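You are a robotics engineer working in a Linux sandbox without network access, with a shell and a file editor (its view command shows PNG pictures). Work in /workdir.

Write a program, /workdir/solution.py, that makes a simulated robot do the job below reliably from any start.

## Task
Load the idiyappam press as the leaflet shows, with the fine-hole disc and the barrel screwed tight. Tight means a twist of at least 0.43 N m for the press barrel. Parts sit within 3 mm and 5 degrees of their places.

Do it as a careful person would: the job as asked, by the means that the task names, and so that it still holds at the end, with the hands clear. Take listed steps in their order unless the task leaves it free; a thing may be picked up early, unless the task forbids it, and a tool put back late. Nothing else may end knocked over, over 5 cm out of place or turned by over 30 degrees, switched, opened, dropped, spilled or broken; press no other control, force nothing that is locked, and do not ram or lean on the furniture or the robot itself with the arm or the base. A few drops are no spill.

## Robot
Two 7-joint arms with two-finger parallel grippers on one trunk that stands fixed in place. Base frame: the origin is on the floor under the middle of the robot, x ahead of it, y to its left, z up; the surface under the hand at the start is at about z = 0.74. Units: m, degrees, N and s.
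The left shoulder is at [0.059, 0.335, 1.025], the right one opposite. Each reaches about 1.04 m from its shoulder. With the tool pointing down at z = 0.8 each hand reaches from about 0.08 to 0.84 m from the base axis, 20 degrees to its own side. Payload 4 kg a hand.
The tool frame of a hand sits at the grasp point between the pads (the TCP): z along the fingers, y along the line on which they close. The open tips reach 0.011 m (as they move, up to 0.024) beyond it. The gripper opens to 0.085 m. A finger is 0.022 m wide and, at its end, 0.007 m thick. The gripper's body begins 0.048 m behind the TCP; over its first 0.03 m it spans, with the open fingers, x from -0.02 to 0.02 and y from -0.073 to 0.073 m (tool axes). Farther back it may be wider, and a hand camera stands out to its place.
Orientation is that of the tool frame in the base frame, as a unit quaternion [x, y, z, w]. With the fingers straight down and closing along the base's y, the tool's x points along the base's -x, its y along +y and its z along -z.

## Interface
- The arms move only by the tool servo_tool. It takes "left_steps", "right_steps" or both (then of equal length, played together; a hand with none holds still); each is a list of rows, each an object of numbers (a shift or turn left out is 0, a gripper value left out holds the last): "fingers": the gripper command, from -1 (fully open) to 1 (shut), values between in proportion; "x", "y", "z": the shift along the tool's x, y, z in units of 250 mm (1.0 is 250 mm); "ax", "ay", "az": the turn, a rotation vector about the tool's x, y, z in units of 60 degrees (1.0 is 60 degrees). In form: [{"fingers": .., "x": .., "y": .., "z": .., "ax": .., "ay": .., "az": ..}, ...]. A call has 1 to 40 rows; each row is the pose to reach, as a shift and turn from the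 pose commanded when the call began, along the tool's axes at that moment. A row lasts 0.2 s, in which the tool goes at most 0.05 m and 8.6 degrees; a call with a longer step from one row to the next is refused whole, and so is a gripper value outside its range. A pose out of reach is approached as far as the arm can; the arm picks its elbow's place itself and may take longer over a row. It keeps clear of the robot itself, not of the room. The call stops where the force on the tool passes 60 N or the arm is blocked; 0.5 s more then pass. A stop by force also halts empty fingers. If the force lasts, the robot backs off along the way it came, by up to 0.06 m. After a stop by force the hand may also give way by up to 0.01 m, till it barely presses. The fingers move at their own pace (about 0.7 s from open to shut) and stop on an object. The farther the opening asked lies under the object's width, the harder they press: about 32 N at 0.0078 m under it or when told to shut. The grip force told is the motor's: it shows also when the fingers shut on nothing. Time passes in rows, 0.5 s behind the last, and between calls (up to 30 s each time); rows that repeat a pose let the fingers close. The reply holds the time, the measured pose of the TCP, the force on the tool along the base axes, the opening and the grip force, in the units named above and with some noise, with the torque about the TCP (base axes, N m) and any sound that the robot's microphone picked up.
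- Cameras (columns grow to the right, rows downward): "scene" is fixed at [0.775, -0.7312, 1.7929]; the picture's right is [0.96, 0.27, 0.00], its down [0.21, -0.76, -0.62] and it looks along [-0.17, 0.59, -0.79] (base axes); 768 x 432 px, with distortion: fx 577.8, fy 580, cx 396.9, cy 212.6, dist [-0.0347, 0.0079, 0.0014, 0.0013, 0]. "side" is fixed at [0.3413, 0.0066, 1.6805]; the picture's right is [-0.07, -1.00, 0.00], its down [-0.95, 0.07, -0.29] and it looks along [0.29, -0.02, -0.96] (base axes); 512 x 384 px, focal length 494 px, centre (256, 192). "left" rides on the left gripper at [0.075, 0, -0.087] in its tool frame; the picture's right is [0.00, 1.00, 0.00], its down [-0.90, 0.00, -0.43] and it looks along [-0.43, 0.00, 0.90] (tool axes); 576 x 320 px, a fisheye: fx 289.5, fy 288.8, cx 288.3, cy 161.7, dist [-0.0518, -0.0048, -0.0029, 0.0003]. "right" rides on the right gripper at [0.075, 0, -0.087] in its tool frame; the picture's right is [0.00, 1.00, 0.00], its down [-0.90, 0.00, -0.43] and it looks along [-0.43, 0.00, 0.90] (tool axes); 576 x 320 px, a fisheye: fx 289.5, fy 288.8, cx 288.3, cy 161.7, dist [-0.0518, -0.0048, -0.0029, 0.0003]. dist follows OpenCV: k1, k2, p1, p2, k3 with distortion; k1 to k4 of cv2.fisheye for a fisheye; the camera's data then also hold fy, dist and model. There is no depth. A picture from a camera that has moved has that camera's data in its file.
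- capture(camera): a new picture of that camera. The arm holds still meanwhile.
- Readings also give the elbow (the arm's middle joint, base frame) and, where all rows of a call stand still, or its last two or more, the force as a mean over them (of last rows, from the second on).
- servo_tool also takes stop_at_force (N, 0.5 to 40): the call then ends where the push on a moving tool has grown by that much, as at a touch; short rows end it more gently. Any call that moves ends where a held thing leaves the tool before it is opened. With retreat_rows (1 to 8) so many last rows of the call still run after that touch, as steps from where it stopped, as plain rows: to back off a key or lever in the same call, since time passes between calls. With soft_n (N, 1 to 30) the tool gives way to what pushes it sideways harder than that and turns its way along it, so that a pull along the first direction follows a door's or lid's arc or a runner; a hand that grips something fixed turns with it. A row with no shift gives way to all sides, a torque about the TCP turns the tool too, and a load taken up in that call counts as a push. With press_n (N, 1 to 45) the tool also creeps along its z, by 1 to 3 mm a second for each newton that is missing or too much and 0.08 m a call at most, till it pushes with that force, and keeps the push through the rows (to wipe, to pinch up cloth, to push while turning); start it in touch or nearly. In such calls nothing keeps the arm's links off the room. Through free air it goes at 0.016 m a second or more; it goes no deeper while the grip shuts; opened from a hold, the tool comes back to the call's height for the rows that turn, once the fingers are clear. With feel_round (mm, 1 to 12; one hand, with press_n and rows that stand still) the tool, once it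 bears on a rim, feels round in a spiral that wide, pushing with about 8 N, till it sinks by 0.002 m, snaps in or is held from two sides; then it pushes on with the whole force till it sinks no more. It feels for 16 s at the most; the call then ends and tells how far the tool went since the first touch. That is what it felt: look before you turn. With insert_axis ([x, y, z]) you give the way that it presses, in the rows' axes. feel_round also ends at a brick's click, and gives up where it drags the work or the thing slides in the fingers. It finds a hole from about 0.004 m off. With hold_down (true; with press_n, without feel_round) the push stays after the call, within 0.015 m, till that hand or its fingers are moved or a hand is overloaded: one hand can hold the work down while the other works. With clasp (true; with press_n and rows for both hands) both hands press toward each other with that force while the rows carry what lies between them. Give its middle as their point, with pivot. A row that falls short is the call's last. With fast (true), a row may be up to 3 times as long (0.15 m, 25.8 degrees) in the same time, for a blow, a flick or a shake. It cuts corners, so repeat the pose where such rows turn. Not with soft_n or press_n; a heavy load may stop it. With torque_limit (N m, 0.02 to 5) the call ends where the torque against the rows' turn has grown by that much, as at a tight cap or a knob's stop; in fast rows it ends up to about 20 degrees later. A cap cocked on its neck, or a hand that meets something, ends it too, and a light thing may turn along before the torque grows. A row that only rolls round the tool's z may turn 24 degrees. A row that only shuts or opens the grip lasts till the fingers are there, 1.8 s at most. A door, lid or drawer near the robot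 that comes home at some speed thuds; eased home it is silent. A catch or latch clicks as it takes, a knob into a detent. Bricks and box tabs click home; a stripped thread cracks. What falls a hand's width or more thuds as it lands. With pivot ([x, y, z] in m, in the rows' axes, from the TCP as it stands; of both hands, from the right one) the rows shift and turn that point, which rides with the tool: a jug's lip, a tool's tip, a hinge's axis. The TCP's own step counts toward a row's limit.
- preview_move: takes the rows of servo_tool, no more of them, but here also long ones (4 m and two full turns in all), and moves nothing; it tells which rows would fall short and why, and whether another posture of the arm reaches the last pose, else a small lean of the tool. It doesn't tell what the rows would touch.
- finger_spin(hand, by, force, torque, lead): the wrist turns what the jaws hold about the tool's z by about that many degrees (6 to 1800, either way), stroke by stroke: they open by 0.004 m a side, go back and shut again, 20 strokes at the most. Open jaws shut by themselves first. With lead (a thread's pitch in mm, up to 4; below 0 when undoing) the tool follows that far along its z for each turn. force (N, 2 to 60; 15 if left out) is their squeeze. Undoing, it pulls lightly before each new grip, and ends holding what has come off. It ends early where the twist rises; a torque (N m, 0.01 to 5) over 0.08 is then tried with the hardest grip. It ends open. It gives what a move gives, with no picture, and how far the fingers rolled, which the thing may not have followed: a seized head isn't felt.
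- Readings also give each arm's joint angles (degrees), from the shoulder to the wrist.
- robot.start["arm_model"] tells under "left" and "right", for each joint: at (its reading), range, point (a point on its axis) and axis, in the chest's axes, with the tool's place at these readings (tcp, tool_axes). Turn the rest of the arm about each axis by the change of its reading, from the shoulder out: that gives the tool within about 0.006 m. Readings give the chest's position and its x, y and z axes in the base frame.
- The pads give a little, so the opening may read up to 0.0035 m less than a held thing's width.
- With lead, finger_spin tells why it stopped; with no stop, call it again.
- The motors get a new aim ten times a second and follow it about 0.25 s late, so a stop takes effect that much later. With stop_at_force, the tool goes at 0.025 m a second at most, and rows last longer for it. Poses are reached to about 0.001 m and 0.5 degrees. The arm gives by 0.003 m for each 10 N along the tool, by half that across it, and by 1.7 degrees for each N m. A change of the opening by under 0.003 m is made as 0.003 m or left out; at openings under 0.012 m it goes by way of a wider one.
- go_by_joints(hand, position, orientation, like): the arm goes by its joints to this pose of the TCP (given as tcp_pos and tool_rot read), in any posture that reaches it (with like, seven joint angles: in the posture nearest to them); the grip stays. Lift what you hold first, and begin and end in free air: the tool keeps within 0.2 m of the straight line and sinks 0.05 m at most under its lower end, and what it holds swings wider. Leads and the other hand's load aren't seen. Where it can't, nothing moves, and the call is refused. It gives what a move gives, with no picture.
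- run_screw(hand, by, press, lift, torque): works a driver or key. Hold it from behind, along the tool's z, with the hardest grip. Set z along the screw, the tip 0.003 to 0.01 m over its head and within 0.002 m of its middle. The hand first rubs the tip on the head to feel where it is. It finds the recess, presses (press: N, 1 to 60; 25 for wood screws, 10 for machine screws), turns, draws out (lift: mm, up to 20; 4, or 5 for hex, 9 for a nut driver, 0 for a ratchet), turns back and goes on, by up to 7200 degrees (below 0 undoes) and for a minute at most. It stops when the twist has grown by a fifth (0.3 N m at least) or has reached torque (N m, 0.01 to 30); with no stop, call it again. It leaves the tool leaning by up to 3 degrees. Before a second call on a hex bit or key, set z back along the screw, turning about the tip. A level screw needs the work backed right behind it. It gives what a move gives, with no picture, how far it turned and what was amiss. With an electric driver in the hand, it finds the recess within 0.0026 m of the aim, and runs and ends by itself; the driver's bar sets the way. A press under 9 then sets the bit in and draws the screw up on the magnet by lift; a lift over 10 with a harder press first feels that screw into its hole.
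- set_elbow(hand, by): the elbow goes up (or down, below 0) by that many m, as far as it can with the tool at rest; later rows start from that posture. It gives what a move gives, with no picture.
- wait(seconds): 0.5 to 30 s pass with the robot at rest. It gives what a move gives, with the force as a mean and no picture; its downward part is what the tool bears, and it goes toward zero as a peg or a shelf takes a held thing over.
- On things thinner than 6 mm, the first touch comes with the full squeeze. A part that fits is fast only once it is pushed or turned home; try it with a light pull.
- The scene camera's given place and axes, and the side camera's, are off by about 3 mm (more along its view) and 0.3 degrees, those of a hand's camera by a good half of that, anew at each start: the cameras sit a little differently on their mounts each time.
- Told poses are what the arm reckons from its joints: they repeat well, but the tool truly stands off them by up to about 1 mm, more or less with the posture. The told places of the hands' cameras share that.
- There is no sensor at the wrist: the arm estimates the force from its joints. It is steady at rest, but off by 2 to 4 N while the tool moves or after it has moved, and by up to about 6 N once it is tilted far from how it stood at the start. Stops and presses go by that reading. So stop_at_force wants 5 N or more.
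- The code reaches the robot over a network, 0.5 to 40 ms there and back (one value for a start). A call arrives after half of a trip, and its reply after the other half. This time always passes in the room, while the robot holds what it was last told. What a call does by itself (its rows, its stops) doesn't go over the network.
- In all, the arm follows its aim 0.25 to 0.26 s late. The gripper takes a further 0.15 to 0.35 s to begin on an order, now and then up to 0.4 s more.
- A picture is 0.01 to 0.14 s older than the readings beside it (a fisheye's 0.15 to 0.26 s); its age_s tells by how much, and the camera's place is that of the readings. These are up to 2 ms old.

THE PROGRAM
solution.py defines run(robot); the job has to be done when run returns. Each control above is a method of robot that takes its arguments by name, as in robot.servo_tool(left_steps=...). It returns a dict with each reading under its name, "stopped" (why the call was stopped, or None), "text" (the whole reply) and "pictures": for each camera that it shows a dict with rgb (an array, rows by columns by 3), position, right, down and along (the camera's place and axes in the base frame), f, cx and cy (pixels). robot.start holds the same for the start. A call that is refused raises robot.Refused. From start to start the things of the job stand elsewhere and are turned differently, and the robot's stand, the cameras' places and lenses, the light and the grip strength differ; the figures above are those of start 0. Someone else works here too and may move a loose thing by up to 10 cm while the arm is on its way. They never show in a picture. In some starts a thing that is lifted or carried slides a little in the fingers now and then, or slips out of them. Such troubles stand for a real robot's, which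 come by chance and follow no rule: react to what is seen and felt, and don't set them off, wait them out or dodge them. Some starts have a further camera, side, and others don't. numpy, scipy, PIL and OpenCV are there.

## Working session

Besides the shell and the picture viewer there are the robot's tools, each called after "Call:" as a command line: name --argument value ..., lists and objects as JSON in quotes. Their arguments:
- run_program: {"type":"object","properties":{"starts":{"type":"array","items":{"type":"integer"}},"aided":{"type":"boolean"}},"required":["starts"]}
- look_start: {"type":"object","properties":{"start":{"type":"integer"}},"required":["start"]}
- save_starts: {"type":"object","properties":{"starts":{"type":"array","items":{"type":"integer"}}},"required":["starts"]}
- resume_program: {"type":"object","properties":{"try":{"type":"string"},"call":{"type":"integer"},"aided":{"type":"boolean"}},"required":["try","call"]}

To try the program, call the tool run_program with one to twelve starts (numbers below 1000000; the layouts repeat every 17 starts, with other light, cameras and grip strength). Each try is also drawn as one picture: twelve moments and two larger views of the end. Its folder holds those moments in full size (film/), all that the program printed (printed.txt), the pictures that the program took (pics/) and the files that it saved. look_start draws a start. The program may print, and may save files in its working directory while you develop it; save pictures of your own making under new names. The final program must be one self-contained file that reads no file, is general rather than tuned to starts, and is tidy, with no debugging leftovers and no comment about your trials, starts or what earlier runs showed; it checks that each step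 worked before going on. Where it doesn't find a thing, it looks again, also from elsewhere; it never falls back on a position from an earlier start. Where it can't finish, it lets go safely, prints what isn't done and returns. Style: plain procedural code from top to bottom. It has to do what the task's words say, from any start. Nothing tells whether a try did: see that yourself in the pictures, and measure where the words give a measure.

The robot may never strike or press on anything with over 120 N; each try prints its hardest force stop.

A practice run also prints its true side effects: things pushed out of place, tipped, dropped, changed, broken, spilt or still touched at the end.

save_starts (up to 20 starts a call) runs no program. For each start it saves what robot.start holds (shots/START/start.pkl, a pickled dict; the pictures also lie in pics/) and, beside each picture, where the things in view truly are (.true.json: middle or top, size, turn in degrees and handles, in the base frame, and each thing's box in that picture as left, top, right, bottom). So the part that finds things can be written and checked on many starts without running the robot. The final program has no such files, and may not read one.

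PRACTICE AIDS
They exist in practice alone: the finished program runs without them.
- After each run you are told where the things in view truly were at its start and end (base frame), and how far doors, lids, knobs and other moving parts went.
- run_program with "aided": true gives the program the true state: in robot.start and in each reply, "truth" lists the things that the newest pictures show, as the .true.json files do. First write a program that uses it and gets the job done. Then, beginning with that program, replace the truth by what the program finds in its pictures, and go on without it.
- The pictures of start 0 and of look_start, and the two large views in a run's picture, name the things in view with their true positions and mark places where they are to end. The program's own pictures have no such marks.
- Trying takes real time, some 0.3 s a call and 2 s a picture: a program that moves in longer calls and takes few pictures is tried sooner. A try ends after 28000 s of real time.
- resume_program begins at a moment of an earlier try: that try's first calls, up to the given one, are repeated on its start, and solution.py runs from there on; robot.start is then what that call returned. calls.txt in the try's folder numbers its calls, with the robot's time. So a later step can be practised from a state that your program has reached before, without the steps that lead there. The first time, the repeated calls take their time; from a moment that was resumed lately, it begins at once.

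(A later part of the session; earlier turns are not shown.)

Call:
run_program --starts '[1062,1065,1066,1067,1068,1069,1070,1071]' --aided true

```text
start 1062: the program ran to its end; ended at 954 s after 769 calls; force stops 0; side effects: none; picture: runs/068_start1062/film.png
truly, at the start (base frame, m): press ring middle [0.66, -0.072, 0.751], turned -95.0 degrees; fine-hole disc middle [0.59, 0.14, 0.757], turned -97.0 degrees; dough roll middle [0.603, -0.249, 0.77], turned -91.0 degrees; press plunger middle [0.702, -0.291, 0.795], turned -91.0 degrees; press barrel middle [0.694, 0.128, 0.791], turned -97.0 degrees; star disc middle [0.598, 0.21, 0.757], turned -97.0 degrees; slot disc middle [0.581, 0.071, 0.757], turned -97.0 degrees; blue tray middle [0.644, 0.134, 0.748], turned -97.0 degrees; green tray middle [0.657, -0.29, 0.745], turned -91.0 degrees
truly, at the end (base frame, m): press ring middle [0.449, -0.001, 0.751], turned -80.0 degrees; fine-hole disc middle [0.449, 0.0, 0.745], turned 53.0 degrees; dough roll middle [0.603, -0.249, 0.77], turned -91.0 degrees; press plunger middle [0.702, -0.291, 0.795], turned -91.0 degrees; press barrel middle [0.694, 0.128, 0.791], turned -97.0 degrees; star disc middle [0.598, 0.21, 0.757], turned -97.0 degrees; green tray middle [0.657, -0.29, 0.745], turned -91.0 degrees; slot disc middle [0.581, 0.071, 0.757], turned -97.0 degrees; blue tray middle [0.644, 0.134, 0.748], turned -97.0 degrees
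 disc gap 0.0435 {'centre': [0.466, 0.088, 0.743], 'tilt': 179}
 372.7 call 286 hunt left disc from load<load_disc
 402.5 call 309 hunt left disc from pick<load<load_disc
!426 l shift_held<carry<bring_over<insert stopped in row 4 (left hand): the held thing left the tool; the comman []
LOST 68 disc gap 0.0435 {'centre': [0.465, 0.089, 0.741], 'tilt': 180}
 429.9 call 333 hunt left disc from load<load_disc
 458.4 call 355 hunt left disc from pick<load<load_disc
DROPPED disc at 9 mm ([0.461, -0.005, 0.755], -17.0, 146)
LOST 83 disc gap 0.0558 {'centre': [0.461, -0.005, 0.755], 'tilt': 146}
OVERHANG 84 [0. 0.] d [2. 3. 4.] tilt 146 ring err [0. 0. 0.]
PUSHED 54 [('disc', [0.463, -0.004, 0.755], -19.0, 150), ('ring', [0.461, -0.006, 0.751], -81.0, 0)]
PULLED 54 true 45
OVERHANG 85 [0. 0.] d [  5.  88. -10.] tilt 180 ring err [ 1. -0.  0.]
 578.9 call 444 hunt left disc from load<load_disc
 611.0 call 468 hunt left disc from pick<load<load_disc
!640 l bring_over<insert<load<load_disc stopped in row 3 (left hand): the held thing left the tool; the comman []
LOST 100 disc gap 0.0435 {'centre': [0.459, 0.04, 0.741], 'tilt': 180}
OVERHANG 101 [ 1. 44.] d [  3.  53. -10.] tilt 180 ring err [ 1. -0.  0.]
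OVERHANG 102 [0. 0.] d [  3.  78. -10.] tilt 180 ring err [-0.  0.  0.]
 667.4 call 517 hunt left disc from load<load_disc
!698 l shift_held<carry<bring_over<insert stopped in row 5 (left hand): the held thing left the tool; the comman []
LOST 110 disc gap 0.0439 {'centre': [0.473, 0.044, 0.741], 'tilt': 180}
 701.3 call 547 hunt left disc from load<load_disc
!732 l shift_held<carry<bring_over<insert stopped in row 4 (left hand): the held thing left the tool; the comman []
LOST 118 disc gap 0.0439 {'centre': [0.469, 0.047, 0.741], 'tilt': 180}
 735.0 call 577 hunt left disc from load<load_disc
LOST 126 disc gap 0.0439 {'centre': [0.467, 0.047, 0.741], 'tilt': 180}
 768.6 call 607 hunt left disc from load<load_disc
LOST 134 disc gap 0.0439 {'centre': [0.464, 0.048, 0.741], 'tilt': 180}
 803.0 call 637 hunt left disc from load<load_disc
LOST 140 disc gap 0.0439 {'centre': [0.463, 0.051, 0.741], 'tilt': 180}
 833.4 call 663 hunt left disc from load<load_disc
LOST 150 disc gap 0.0432 {'centre': [0.462, 0.042, 0.741], 'tilt': 180}
OVERHANG 151 [0. 0.] d [  6.  80. -10.] tilt 180 ring err [-1. -1.  0.]
 874.4 call 701 hunt left disc from load<load_disc
OVERHANG 162 [0. 0.] d [-1.  0. -6.] tilt 180 ring err [0. 1. 0.]
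The press is loaded.
END 954 s, 769 calls, 170 pictures

start 1065: the program ran to its end; ended at 483 s after 375 calls; force stops 0; side effects: none; picture: runs/068_start1065/film.png
truly, at the start (base frame, m): press ring middle [0.661, -0.079, 0.751], turned -104.0 degrees; fine-hole disc middle [0.6, 0.117, 0.757], turned -77.0 degrees; dough roll middle [0.607, -0.247, 0.77], turned -89.0 degrees; press plunger middle [0.708, -0.285, 0.795], turned -89.0 degrees; press barrel middle [0.702, 0.141, 0.791], turned -77.0 degrees; star disc middle [0.584, 0.185, 0.757], turned -77.0 degrees; blue tray middle [0.653, 0.129, 0.748], turned -77.0 degrees; slot disc middle [0.616, 0.049, 0.757], turned -77.0 degrees; green tray middle [0.663, -0.286, 0.745], turned -89.0 degrees
truly, at the end (base frame, m): press ring middle [0.451, 0.001, 0.751], turned -105.0 degrees; fine-hole disc middle [0.451, 0.0, 0.745], turned 103.0 degrees; dough roll middle [0.607, -0.247, 0.77], turned -89.0 degrees; press plunger middle [0.708, -0.285, 0.795], turned -89.0 degrees; press barrel middle [0.702, 0.141, 0.791], turned -77.0 degrees; star disc middle [0.584, 0.185, 0.757], turned -77.0 degrees; green tray middle [0.663, -0.286, 0.745], turned -89.0 degrees; blue tray middle [0.653, 0.129, 0.748], turned -77.0 degrees; slot disc middle [0.616, 0.049, 0.757], turned -77.0 degrees
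DROPPED disc at 15 mm ([0.451, 0.016, 0.763], -64.0, 0)
LOST 33 disc gap 0.0557 {'centre': [0.451, 0.016, 0.763], 'tilt': 0}
OVERHANG 34 [-1. 14.] d [ 0. 15. 12.] tilt 0 ring err [-0.  0.  0.]
OVERHANG 35 [-1. 10.] d [ 0. 12. 12.] tilt 0 ring err [-0.  1.  0.]
OVERHANG 36 [0. 0.] d [0. 3. 4.] tilt 29 ring err [ 0. -1.  0.]
PUSHED 87 [('disc', [0.451, 0.006, 0.755], -57.0, 33), ('ring', [0.451, 0.003, 0.751], -104.0, 0)]
PULLED 87 true 90
OVERHANG 37 [0. 0.] d [  2.  90. -10.] tilt 0 ring err [-1. -1.  0.]
 234.7 call 178 hunt left disc from load<load_disc
DROPPED disc at 10 mm ([0.452, -0.004, 0.755], -15.0, 35)
LOST 48 disc gap 0.0548 {'centre': [0.452, -0.004, 0.755], 'tilt': 35}
OVERHANG 49 [0. 0.] d [1. 4. 4.] tilt 35 ring err [-0.  0.  0.]
PUSHED 73 [('disc', [0.452, 0.001, 0.755], -13.0, 35), ('ring', [0.451, -0.003, 0.751], -103.0, 0)]
OVERHANG 50 [0. 0.] d [1. 3. 4.] tilt 35 ring err [-0. -0.  0.]
PUSHED 67 [('disc', [0.452, 0.007, 0.755], -14.0, 36), ('ring', [0.451, 0.003, 0.751], -102.0, 0)]
PULLED 67 true 72
OVERHANG 51 [0. 0.] d [ -4.  95. -10.] tilt 0 ring err [-0. -0.  0.]
 400.1 call 305 hunt left disc from load<load_disc
OVERHANG 62 [0. 0.] d [ 0. -1. -6.] tilt 0 ring err [-0. -1.  0.]
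The press is loaded.
END 483 s, 375 calls, 70 pictures

start 1066: the program ran to its end; ended at 833 s after 666 calls; force stops 0; side effects: none; picture: runs/068_start1066/film.png
truly, at the start (base frame, m): press ring middle [0.665, -0.065, 0.751], turned -92.0 degrees; fine-hole disc middle [0.602, 0.174, 0.757], turned -103.0 degrees; dough roll middle [0.582, -0.245, 0.77], turned -74.0 degrees; press plunger middle [0.689, -0.255, 0.795], turned -74.0 degrees; press barrel middle [0.705, 0.151, 0.791], turned -103.0 degrees; slot disc middle [0.587, 0.106, 0.757], turned -103.0 degrees; star disc middle [0.618, 0.243, 0.757], turned -103.0 degrees; blue tray middle [0.656, 0.162, 0.748], turned -103.0 degrees; green tray middle [0.646, -0.268, 0.745], turned -74.0 degrees
truly, at the end (base frame, m): press ring middle [0.451, 0.001, 0.751], turned -92.0 degrees; fine-hole disc middle [0.451, 0.0, 0.745], turned -151.0 degrees; dough roll middle [0.582, -0.245, 0.77], turned -74.0 degrees; press plunger middle [0.689, -0.255, 0.795], turned -74.0 degrees; press barrel middle [0.705, 0.151, 0.791], turned -103.0 degrees; star disc middle [0.618, 0.243, 0.757], turned -103.0 degrees; green tray middle [0.646, -0.268, 0.745], turned -74.0 degrees; slot disc middle [0.587, 0.106, 0.757], turned -103.0 degrees; blue tray middle [0.656, 0.162, 0.748], turned -103.0 degrees
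mman []
LOST 51 disc gap 0.042 {'centre': [0.483, 0.117, 0.741], 'tilt': 0}
 207.7 call 171 hunt left disc from load<load_disc
 237.5 call 194 hunt left disc from pick<load<load_disc
!262 l shift_held<carry<bring_over<insert stopped in row 4 (left hand): the held thing left the tool; the comman []
LOST 62 disc gap 0.0413 {'centre': [0.477, 0.107, 0.741], 'tilt': 0}
 265.5 call 219 hunt left disc from load<load_disc
!297 l shift_held<bring_over<insert<load stopped in row 3 (left hand): the held thing left the tool; the comman []
LOST 72 disc gap 0.0413 {'centre': [0.453, 0.061, 0.741], 'tilt': 0}
OVERHANG 73 [ 2. 50.] d [  2.  60. -10.] tilt 0 ring err [-0. -1.  0.]
OVERHANG 74 [0. 0.] d [  4.  85. -10.] tilt 0 ring err [-0. -1.  0.]
 321.4 call 267 hunt left disc from load<load_disc
!345 l shift_held<carry<bring_over<insert stopped in row 5 (left hand): the held thing left the tool; the comman []
LOST 80 disc gap 0.0415 {'centre': [0.456, 0.057, 0.741], 'tilt': 0}
 348.1 call 290 hunt left disc from load<load_disc
LOST 87 disc gap 0.0413 {'centre': [0.455, 0.052, 0.741], 'tilt': 0}
 379.4 call 317 hunt left disc from load<load_disc
DROPPED disc at 15 mm ([0.452, -0.023, 0.755], 168.0, 33)
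LOST 98 disc gap 0.0552 {'centre': [0.452, -0.023, 0.755], 'tilt': 33}
OVERHANG 99 [0. 0.] d [3. 2. 4.] tilt 33 ring err [0. 1. 0.]
PUSHED 18 [('disc', [0.456, -0.022, 0.755], 171.0, 36), ('ring', [0.453, -0.023, 0.751], -92.0, 0)]
PULLED 18 true 27
OVERHANG 100 [0. 0.] d [  6.  85. -10.] tilt 0 ring err [0. 0. 0.]
 502.5 call 411 hunt left disc from load<load_disc
DROPPED disc at 9 mm ([0.443, -0.022, 0.755], 153.0, 35)
LOST 111 disc gap 0.0552 {'centre': [0.443, -0.022, 0.755], 'tilt': 35}
OVERHANG 112 [0. 0.] d [1. 4. 4.] tilt 35 ring err [1. 0. 0.]
PUSHED 77 [('disc', [0.442, -0.017, 0.755], 152.0, 36), ('ring', [0.441, -0.021, 0.751], -93.0, 0)]
PULLED 77 true 76
OVERHANG 113 [0. 0.] d [-10.  94. -10.] tilt 0 ring err [ 0. -0.  0.]
 627.6 call 506 hunt left disc from load<load_disc
LOST 124 disc gap 0.0444 {'centre': [0.44, -0.028, 0.755], 'tilt': 30}
OVERHANG 125 [0. 0.] d [1. 3. 4.] tilt 30 ring err [0. 0. 0.]
PUSHED 66 [('disc', [0.441, -0.022, 0.755], 123.0, 30), ('ring', [0.44, -0.025, 0.751], -96.0, 0)]
PULLED 66 true 72
OVERHANG 126 [0. 0.] d [  4.  89. -10.] tilt 0 ring err [ 0. -0.  0.]
 749.0 call 596 hunt left disc from load<load_disc
OVERHANG 137 [0. 0.] d [ 0. -1. -6.] tilt 0 ring err [ 0. -0.  0.]
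The press is loaded.
END 833 s, 666 calls, 145 pictures

start 1067: the program ran to its end; ended at 458 s after 358 calls; force stops 0; side effects: none; picture: runs/068_start1067/film.png
truly, at the start (base frame, m): press ring middle [0.633, -0.03, 0.751], turned -75.0 degrees; fine-hole disc middle [0.604, 0.21, 0.757], turned -94.0 degrees; dough roll middle [0.607, -0.187, 0.77], turned -99.0 degrees; press plunger middle [0.699, -0.242, 0.795], turned -99.0 degrees; press barrel middle [0.709, 0.202, 0.791], turned -94.0 degrees; slot disc middle [0.599, 0.14, 0.757], turned -94.0 degrees; star disc middle [0.61, 0.28, 0.757], turned -94.0 degrees; blue tray middle [0.659, 0.206, 0.748], turned -94.0 degrees; green tray middle [0.655, -0.235, 0.745], turned -99.0 degrees
truly, at the end (base frame, m): press ring middle [0.436, -0.002, 0.751], turned -82.0 degrees; fine-hole disc middle [0.436, -0.002, 0.745], turned -47.0 degrees; dough roll middle [0.607, -0.187, 0.77], turned -99.0 degrees; press plunger middle [0.699, -0.242, 0.795], turned -99.0 degrees; press barrel middle [0.709, 0.202, 0.791], turned -94.0 degrees; star disc middle [0.61, 0.28, 0.757], turned -94.0 degrees; slot disc middle [0.599, 0.14, 0.757], turned -94.0 degrees; green tray middle [0.655, -0.235, 0.745], turned -99.0 degrees; blue tray middle [0.659, 0.206, 0.748], turned -94.0 degrees
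DROPPED disc at 13 mm ([0.454, 0.002, 0.755], -62.0, 36)
LOST 36 disc gap 0.0551 {'centre': [0.454, 0.002, 0.755], 'tilt': 36}
OVERHANG 37 [0. 0.] d [4. 2. 4.] tilt 36 ring err [0. 1. 0.]
PUSHED 9 [('disc', [0.459, 0.002, 0.755], -62.0, 35), ('ring', [0.455, 0.001, 0.751], -74.0, 0)]
PULLED 9 true 0
OVERHANG 38 [0. 0.] d [ 15.  85. -10.] tilt 0 ring err [-1.  0.  0.]
 202.2 call 158 hunt left disc from load<load_disc
DROPPED disc at 10 mm ([0.437, 0.001, 0.756], 37.0, 36)
OVERHANG 49 [0. 0.] d [-3.  3.  5.] tilt 36 ring err [-1.  0.  0.]
PUSHED 122 [('disc', [0.433, 0.005, 0.755], 38.0, 35), ('ring', [0.436, 0.003, 0.751], -79.0, 0)]
OVERHANG 50 [0. 0.] d [-2.  3.  4.] tilt 35 ring err [1. 1. 0.]
PUSHED 117 [('disc', [0.429, 0.01, 0.755], 39.0, 35), ('ring', [0.432, 0.007, 0.751], -76.0, 0)]
PULLED 117 true 135
OVERHANG 51 [0. 0.] d [ -5.  89. -10.] tilt 0 ring err [0. 1. 0.]
 367.9 call 282 hunt left disc from load<load_disc
!397 l shift_held<carry<bring_over<insert stopped in row 2 (left hand): the held thing left the tool; the comman []
LOST 58 disc gap 0.0425 {'centre': [0.431, 0.081, 0.741], 'tilt': 0}
 400.1 call 311 hunt left disc from load<load_disc
OVERHANG 69 [0. 0.] d [ 0.  0. -6.] tilt 0 ring err [-0.  0.  0.]
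The press is loaded.
END 458 s, 358 calls, 70 pictures

start 1068: the program ran to its end; ended at 1186 s after 810 calls; force stops 0; side effects: none; picture: runs/068_start1068/film.png
truly, at the start (base frame, m): press ring middle [0.694, 0.087, 0.751], turned -105.0 degrees; fine-hole disc middle [0.645, 0.326, 0.757], turned -97.0 degrees; dough roll middle [0.65, -0.096, 0.77], turned -81.0 degrees; press plunger middle [0.756, -0.12, 0.795], turned -81.0 degrees; press barrel middle [0.749, 0.312, 0.791], turned -97.0 degrees; star disc middle [0.654, 0.395, 0.757], turned -97.0 degrees; slot disc middle [0.636, 0.256, 0.757], turned -97.0 degrees; blue tray middle [0.7, 0.319, 0.748], turned -97.0 degrees; green tray middle [0.711, -0.127, 0.745], turned -81.0 degrees
truly, at the end (base frame, m): press ring middle [0.45, 0.001, 0.751], turned -99.0 degrees; fine-hole disc middle [0.45, 0.001, 0.745], turned -138.0 degrees; dough roll middle [0.65, -0.096, 0.77], turned -81.0 degrees; press plunger middle [0.756, -0.12, 0.795], turned -81.0 degrees; press barrel middle [0.749, 0.312, 0.791], turned -97.0 degrees; slot disc middle [0.636, 0.256, 0.757], turned -97.0 degrees; star disc middle [0.654, 0.395, 0.757], turned -97.0 degrees; blue tray middle [0.7, 0.319, 0.748], turned -97.0 degrees; green tray middle [0.711, -0.127, 0.745], turned -81.0 degrees
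oad<load_disc
!359 l bring_over<insert<load<load_disc stopped in row 7 (left hand): the held thing left the tool; the comman []
DROPPED disc at 8 mm ([0.459, -0.031, 0.763], 46.0, 180)
LOST 68 disc gap 0.0553 {'centre': [0.459, -0.031, 0.763], 'tilt': 180}
OVERHANG 69 [12. -2.] d [12. -3. 12.] tilt 180 ring err [-1. -2.  0.]
OVERHANG 70 [0. 0.] d [ 3. -1.  4.] tilt 155 ring err [-0. -0.  0.]
PUSHED -12 [('disc', [0.452, -0.03, 0.755], 54.0, 154), ('ring', [0.449, -0.029, 0.751], -105.0, 0)]
PULLED -12 true 0
OVERHANG 71 [0. 0.] d [ 3. -1.  4.] tilt 154 ring err [-1. -1.  0.]
PUSHED -16 [('disc', [0.446, -0.03, 0.755], 57.0, 154), ('ring', [0.443, -0.029, 0.751], -102.0, 0)]
PULLED -16 true -18
OVERHANG 72 [0. 0.] d [ 3. -1.  4.] tilt 154 ring err [-0. -1.  0.]
PUSHED -16 [('disc', [0.437, -0.029, 0.755], 56.0, 154), ('ring', [0.435, -0.028, 0.751], -102.0, 0)]
PULLED -16 true -18
OVERHANG 73 [0. 0.] d [ 3. -1.  4.] tilt 154 ring err [-0. -1.  0.]
PUSHED -14 [('disc', [0.431, -0.028, 0.755], 57.0, 154), ('ring', [0.428, -0.027, 0.751], -103.0, 0)]
PULLED -14 true 0
OVERHANG 74 [0. 0.] d [ 3. -1.  4.] tilt 154 ring err [-1. -1.  0.]
PUSHED -7 [('disc', [0.424, -0.028, 0.755], 55.0, 154), ('ring', [0.422, -0.027, 0.751], -103.0, 0)]
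PULLED -7 true 0
OVERHANG 75 [0. 0.] d [3. 0. 4.] tilt 154 ring err [-0. -1.  0.]
PUSHED -12 [('disc', [0.417, -0.027, 0.754], 57.0, 155), ('ring', [0.414, -0.027, 0.751], -103.0, 0)]
PULLED -12 true 0
OVERHANG 76 [0. 0.] d [2. 0. 4.] tilt 154 ring err [-1. -1.  0.]
PUSHED -14 [('disc', [0.411, -0.027, 0.755], 57.0, 154), ('ring', [0.408, -0.026, 0.751], -100.0, 0)]
PULLED -14 true -27
OVERHANG 77 [0. 0.] d [3. 0. 4.] tilt 154 ring err [ 0. -0.  0.]
PUSHED -13 [('disc', [0.404, -0.026, 0.755], 57.0, 154), ('ring', [0.401, -0.025, 0.751], -100.0, 0)]
PULLED -13 true -18
OVERHANG 78 [0. 0.] d [ 3. -1.  4.] tilt 154 ring err [-0. -1.  0.]
PUSHED -16 [('disc', [0.396, -0.025, 0.755], 59.0, 154), ('ring', [0.393, -0.024, 0.751], -99.0, 0)]
PULLED -16 true -18
OVERHANG 79 [0. 0.] d [  9.  78. -10.] tilt 180 ring err [-0. -1.  0.]
1080.4 call 720 hunt left disc from load<load_disc
!1106 l shift_held<carry<bring_over<insert stopped in row 5 (left hand): the held thing left the tool; the comman []
LOST 85 disc gap 0.0432 {'centre': [0.393, 0.05, 0.741], 'tilt': 180}
1109.9 call 744 hunt left disc from load<load_disc
OVERHANG 96 [0. 0.] d [ 1. -1. -6.] tilt 180 ring err [ 1. -0.  0.]
The press is loaded.
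END 1186 s, 810 calls, 104 pictures

start 1069: the program ran to its end; ended at 331 s after 246 calls; force stops 0; side effects: none; picture: runs/068_start1069/film.png
truly, at the start (base frame, m): press ring middle [0.684, 0.081, 0.751], turned -100.0 degrees; fine-hole disc middle [0.645, 0.327, 0.757], turned -95.0 degrees; dough roll middle [0.642, -0.075, 0.77], turned -87.0 degrees; press plunger middle [0.744, -0.109, 0.795], turned -87.0 degrees; press barrel middle [0.749, 0.318, 0.791], turned -95.0 degrees; star disc middle [0.651, 0.396, 0.757], turned -95.0 degrees; slot disc middle [0.639, 0.257, 0.757], turned -95.0 degrees; green tray middle [0.699, -0.112, 0.745], turned -87.0 degrees; blue tray middle [0.699, 0.322, 0.748], turned -95.0 degrees
truly, at the end (base frame, m): press ring middle [0.443, -0.005, 0.751], turned -91.0 degrees; fine-hole disc middle [0.443, -0.004, 0.745], turned -105.0 degrees; dough roll middle [0.642, -0.075, 0.77], turned -87.0 degrees; press plunger middle [0.744, -0.109, 0.795], turned -87.0 degrees; press barrel middle [0.749, 0.318, 0.791], turned -95.0 degrees; slot disc middle [0.639, 0.257, 0.757], turned -95.0 degrees; star disc middle [0.651, 0.396, 0.757], turned -95.0 degrees; blue tray middle [0.699, 0.322, 0.748], turned -95.0 degrees; green tray middle [0.699, -0.112, 0.745], turned -87.0 degrees
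!57 l shift_held<carry<set_ring stopped in row 4 (left hand): the held thing left the tool; the comman []
LOST 8 ring gap 0.048 {'centre': [0.651, 0.066, 0.751], 'tilt': 0}
DROPPED disc at 14 mm ([0.463, 0.004, 0.763], -63.0, 0)
LOST 41 disc gap 0.0558 {'centre': [0.463, 0.004, 0.763], 'tilt': 0}
OVERHANG 42 [13.  6.] d [12.  5. 12.] tilt 0 ring err [-1.  1.  0.]
OVERHANG 43 [0. 0.] d [5. 2. 9.] tilt 27 ring err [-1.  1.  0.]
PUSHED 21 [('disc', [0.459, 0.002, 0.755], -63.0, 35), ('ring', [0.456, 0.0, 0.751], -95.0, 0)]
PULLED 21 true 34
OVERHANG 44 [0. 0.] d [  9.  82. -10.] tilt 0 ring err [-1.  0.  0.]
 255.1 call 182 hunt left disc from load<load_disc
 269.0 call 195 hunt left disc from pick<load<load_disc
DROPPED disc at 9 mm ([0.443, -0.004, 0.745], -105.0, 0)
LOST 59 disc gap 0.055 {'centre': [0.443, -0.004, 0.745], 'tilt': 0}
OVERHANG 60 [0. 0.] d [ 0.  1. -6.] tilt 0 ring err [-1.  0.  0.]
The press is loaded.
END 331 s, 246 calls, 61 pictures

start 1070: the program ran to its end; ended at 508 s after 376 calls; force stops 0; side effects: none; picture: runs/068_start1070/film.png
truly, at the start (base frame, m): press ring middle [0.568, 0.011, 0.751], turned -83.0 degrees; fine-hole disc middle [0.552, 0.23, 0.757], turned -87.0 degrees; dough roll middle [0.564, -0.14, 0.77], turned -93.0 degrees; press plunger middle [0.661, -0.186, 0.795], turned -93.0 degrees; press barrel middle [0.657, 0.236, 0.791], turned -87.0 degrees; slot disc middle [0.556, 0.16, 0.757], turned -87.0 degrees; star disc middle [0.549, 0.3, 0.757], turned -87.0 degrees; blue tray middle [0.607, 0.233, 0.748], turned -87.0 degrees; green tray middle [0.617, -0.183, 0.745], turned -93.0 degrees; leaflet middle [0.854, 0.028, 0.873], turned -92.0 degrees
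truly, at the end (base frame, m): press ring middle [0.443, -0.012, 0.751], turned -79.0 degrees; fine-hole disc middle [0.443, -0.012, 0.745], turned -71.0 degrees; dough roll middle [0.564, -0.14, 0.77], turned -93.0 degrees; press plunger middle [0.661, -0.186, 0.795], turned -93.0 degrees; press barrel middle [0.657, 0.236, 0.791], turned -87.0 degrees; star disc middle [0.549, 0.3, 0.757], turned -87.0 degrees; slot disc middle [0.556, 0.16, 0.757], turned -87.0 degrees; blue tray middle [0.607, 0.233, 0.748], turned -87.0 degrees; green tray middle [0.617, -0.183, 0.745], turned -93.0 degrees
  28.2 call 18 hunt left ring from pick<set_ring
DROPPED disc at 13 mm ([0.438, 0.005, 0.763], -64.0, 0)
LOST 36 disc gap 0.0555 {'centre': [0.438, 0.005, 0.763], 'tilt': 0}
OVERHANG 37 [-8.  6.] d [-10.   7.  12.] tilt 0 ring err [-1.  3.  0.]
OVERHANG 38 [0. 0.] d [-2.  1.  4.] tilt 30 ring err [0. 2. 0.]
PUSHED 115 [('disc', [0.443, 0.002, 0.755], -57.0, 30), ('ring', [0.446, 0.001, 0.751], -81.0, 0)]
PULLED 115 true 162
OVERHANG 39 [0. 0.] d [-2.  2.  4.] tilt 30 ring err [0. 2. 0.]
PUSHED 149 [('disc', [0.447, -0.005, 0.755], -56.0, 30), ('ring', [0.45, -0.007, 0.751], -80.0, 0)]
PULLED 149 true 162
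OVERHANG 40 [0. 0.] d [ -3.  87. -10.] tilt 180 ring err [-1.  1.  0.]
 298.4 call 215 hunt left disc from load<load_disc
DROPPED disc at 10 mm ([0.458, -0.009, 0.755], -164.0, 144)
LOST 51 disc gap 0.0548 {'centre': [0.458, -0.009, 0.755], 'tilt': 144}
OVERHANG 52 [0. 0.] d [3. 1. 4.] tilt 144 ring err [-0.  1.  0.]
PUSHED 9 [('disc', [0.463, -0.009, 0.755], -163.0, 145), ('ring', [0.459, -0.01, 0.751], -78.0, 0)]
PULLED 9 true 18
OVERHANG 53 [0. 0.] d [ 11.  83. -10.] tilt 180 ring err [0. 1. 0.]
 424.0 call 308 hunt left disc from load<load_disc
 454.7 call 331 hunt left disc from pick<load<load_disc
OVERHANG 68 [0. 0.] d [ 0.  0. -6.] tilt 180 ring err [0. 1. 0.]
The press is loaded.
END 508 s, 376 calls, 69 pictures

start 1071: the program ran to its end; ended at 551 s after 437 calls; force stops 0; side effects: none; picture: runs/068_start1071/film.png
truly, at the start (base frame, m): press ring middle [0.661, 0.002, 0.751], turned -84.0 degrees; fine-hole disc middle [0.603, 0.219, 0.757], turned -95.0 degrees; dough roll middle [0.621, -0.192, 0.77], turned -91.0 degrees; press plunger middle [0.72, -0.233, 0.795], turned -91.0 degrees; press barrel middle [0.707, 0.21, 0.791], turned -95.0 degrees; slot disc middle [0.597, 0.149, 0.757], turned -95.0 degrees; star disc middle [0.609, 0.289, 0.757], turned -95.0 degrees; blue tray middle [0.658, 0.214, 0.748], turned -95.0 degrees; green tray middle [0.675, -0.233, 0.745], turned -91.0 degrees
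truly, at the end (base frame, m): press ring middle [0.45, -0.011, 0.751], turned -84.0 degrees; fine-hole disc middle [0.449, -0.01, 0.745], turned -16.0 degrees; dough roll middle [0.621, -0.192, 0.77], turned -91.0 degrees; press plunger middle [0.72, -0.233, 0.795], turned -91.0 degrees; press barrel middle [0.707, 0.21, 0.791], turned -95.0 degrees; star disc middle [0.609, 0.289, 0.757], turned -95.0 degrees; slot disc middle [0.597, 0.149, 0.757], turned -95.0 degrees; blue tray middle [0.658, 0.214, 0.748], turned -95.0 degrees; green tray middle [0.675, -0.233, 0.745], turned -91.0 degrees
DROPPED disc at 16 mm ([0.45, 0.001, 0.755], -67.0, 29)
LOST 34 disc gap 0.0555 {'centre': [0.45, 0.001, 0.755], 'tilt': 29}
OVERHANG 35 [0. 0.] d [-2.  2.  4.] tilt 29 ring err [0. 1. 0.]
PUSHED 139 [('disc', [0.449, 0.003, 0.755], -66.0, 30), ('ring', [0.451, 0.001, 0.751], -83.0, 0)]
PULLED 139 true 146
OVERHANG 36 [0. 0.] d [ -5.  86. -10.] tilt 180 ring err [0. 1. 0.]
 210.3 call 155 hunt left disc from load<load_disc
!240 l shift_held<carry<bring_over<insert stopped in row 5 (left hand): the held thing left the tool; the comman []
LOST 44 disc gap 0.0414 {'centre': [0.465, 0.079, 0.741], 'tilt': 180}
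 242.6 call 183 hunt left disc from load<load_disc
!275 l shift_held<carry<bring_over<insert stopped in row 2 (left hand): the held thing left the tool; the comman []
LOST 52 disc gap 0.041 {'centre': [0.466, 0.077, 0.741], 'tilt': 180}
 278.1 call 214 hunt left disc from load<load_disc
!306 l shift_held<bring_over<insert<load stopped in row 2 (left hand): the held thing left the tool; the comman []
LOST 61 disc gap 0.0445 {'centre': [0.466, 0.079, 0.741], 'tilt': 180}
 308.7 call 243 hunt left disc from load<load_disc
!342 l shift_held<carry<bring_over<insert stopped in row 7 (left hand): the held thing left the tool; the comman []
LOST 69 disc gap 0.0445 {'centre': [0.468, 0.078, 0.741], 'tilt': 180}
 344.8 call 274 hunt left disc from load<load_disc
!372 l shift_held<carry<bring_over<insert stopped in row 5 (left hand): the held thing left the tool; the comman []
LOST 75 disc gap 0.0426 {'centre': [0.47, 0.073, 0.741], 'tilt': 180}
 375.4 call 299 hunt left disc from load<load_disc
DROPPED disc at 10 mm ([0.462, -0.004, 0.756], -112.0, 144)
LOST 86 disc gap 0.0555 {'centre': [0.462, -0.004, 0.756], 'tilt': 144}
OVERHANG 87 [0. 0.] d [4. 2. 5.] tilt 144 ring err [0. 0. 0.]
PUSHED 28 [('disc', [0.466, -0.002, 0.755], -110.0, 145), ('ring', [0.462, -0.004, 0.751], -86.0, 0)]
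PULLED 28 true 34
OVERHANG 88 [0. 0.] d [  0.  86. -10.] tilt 180 ring err [-0.  1.  0.]
 492.9 call 388 hunt left disc from load<load_disc
!528 l bring_over<insert<load<load_disc stopped in row 7 (left hand): the held thing left the tool; the comman []
LOST 99 disc gap 0.0445 {'centre': [0.449, -0.01, 0.745], 'tilt': 180}
OVERHANG 100 [0. 0.] d [-1.  1. -6.] tilt 180 ring err [-0.  0.  0.]
The press is loaded.
END 551 s, 437 calls, 101 pictures
```

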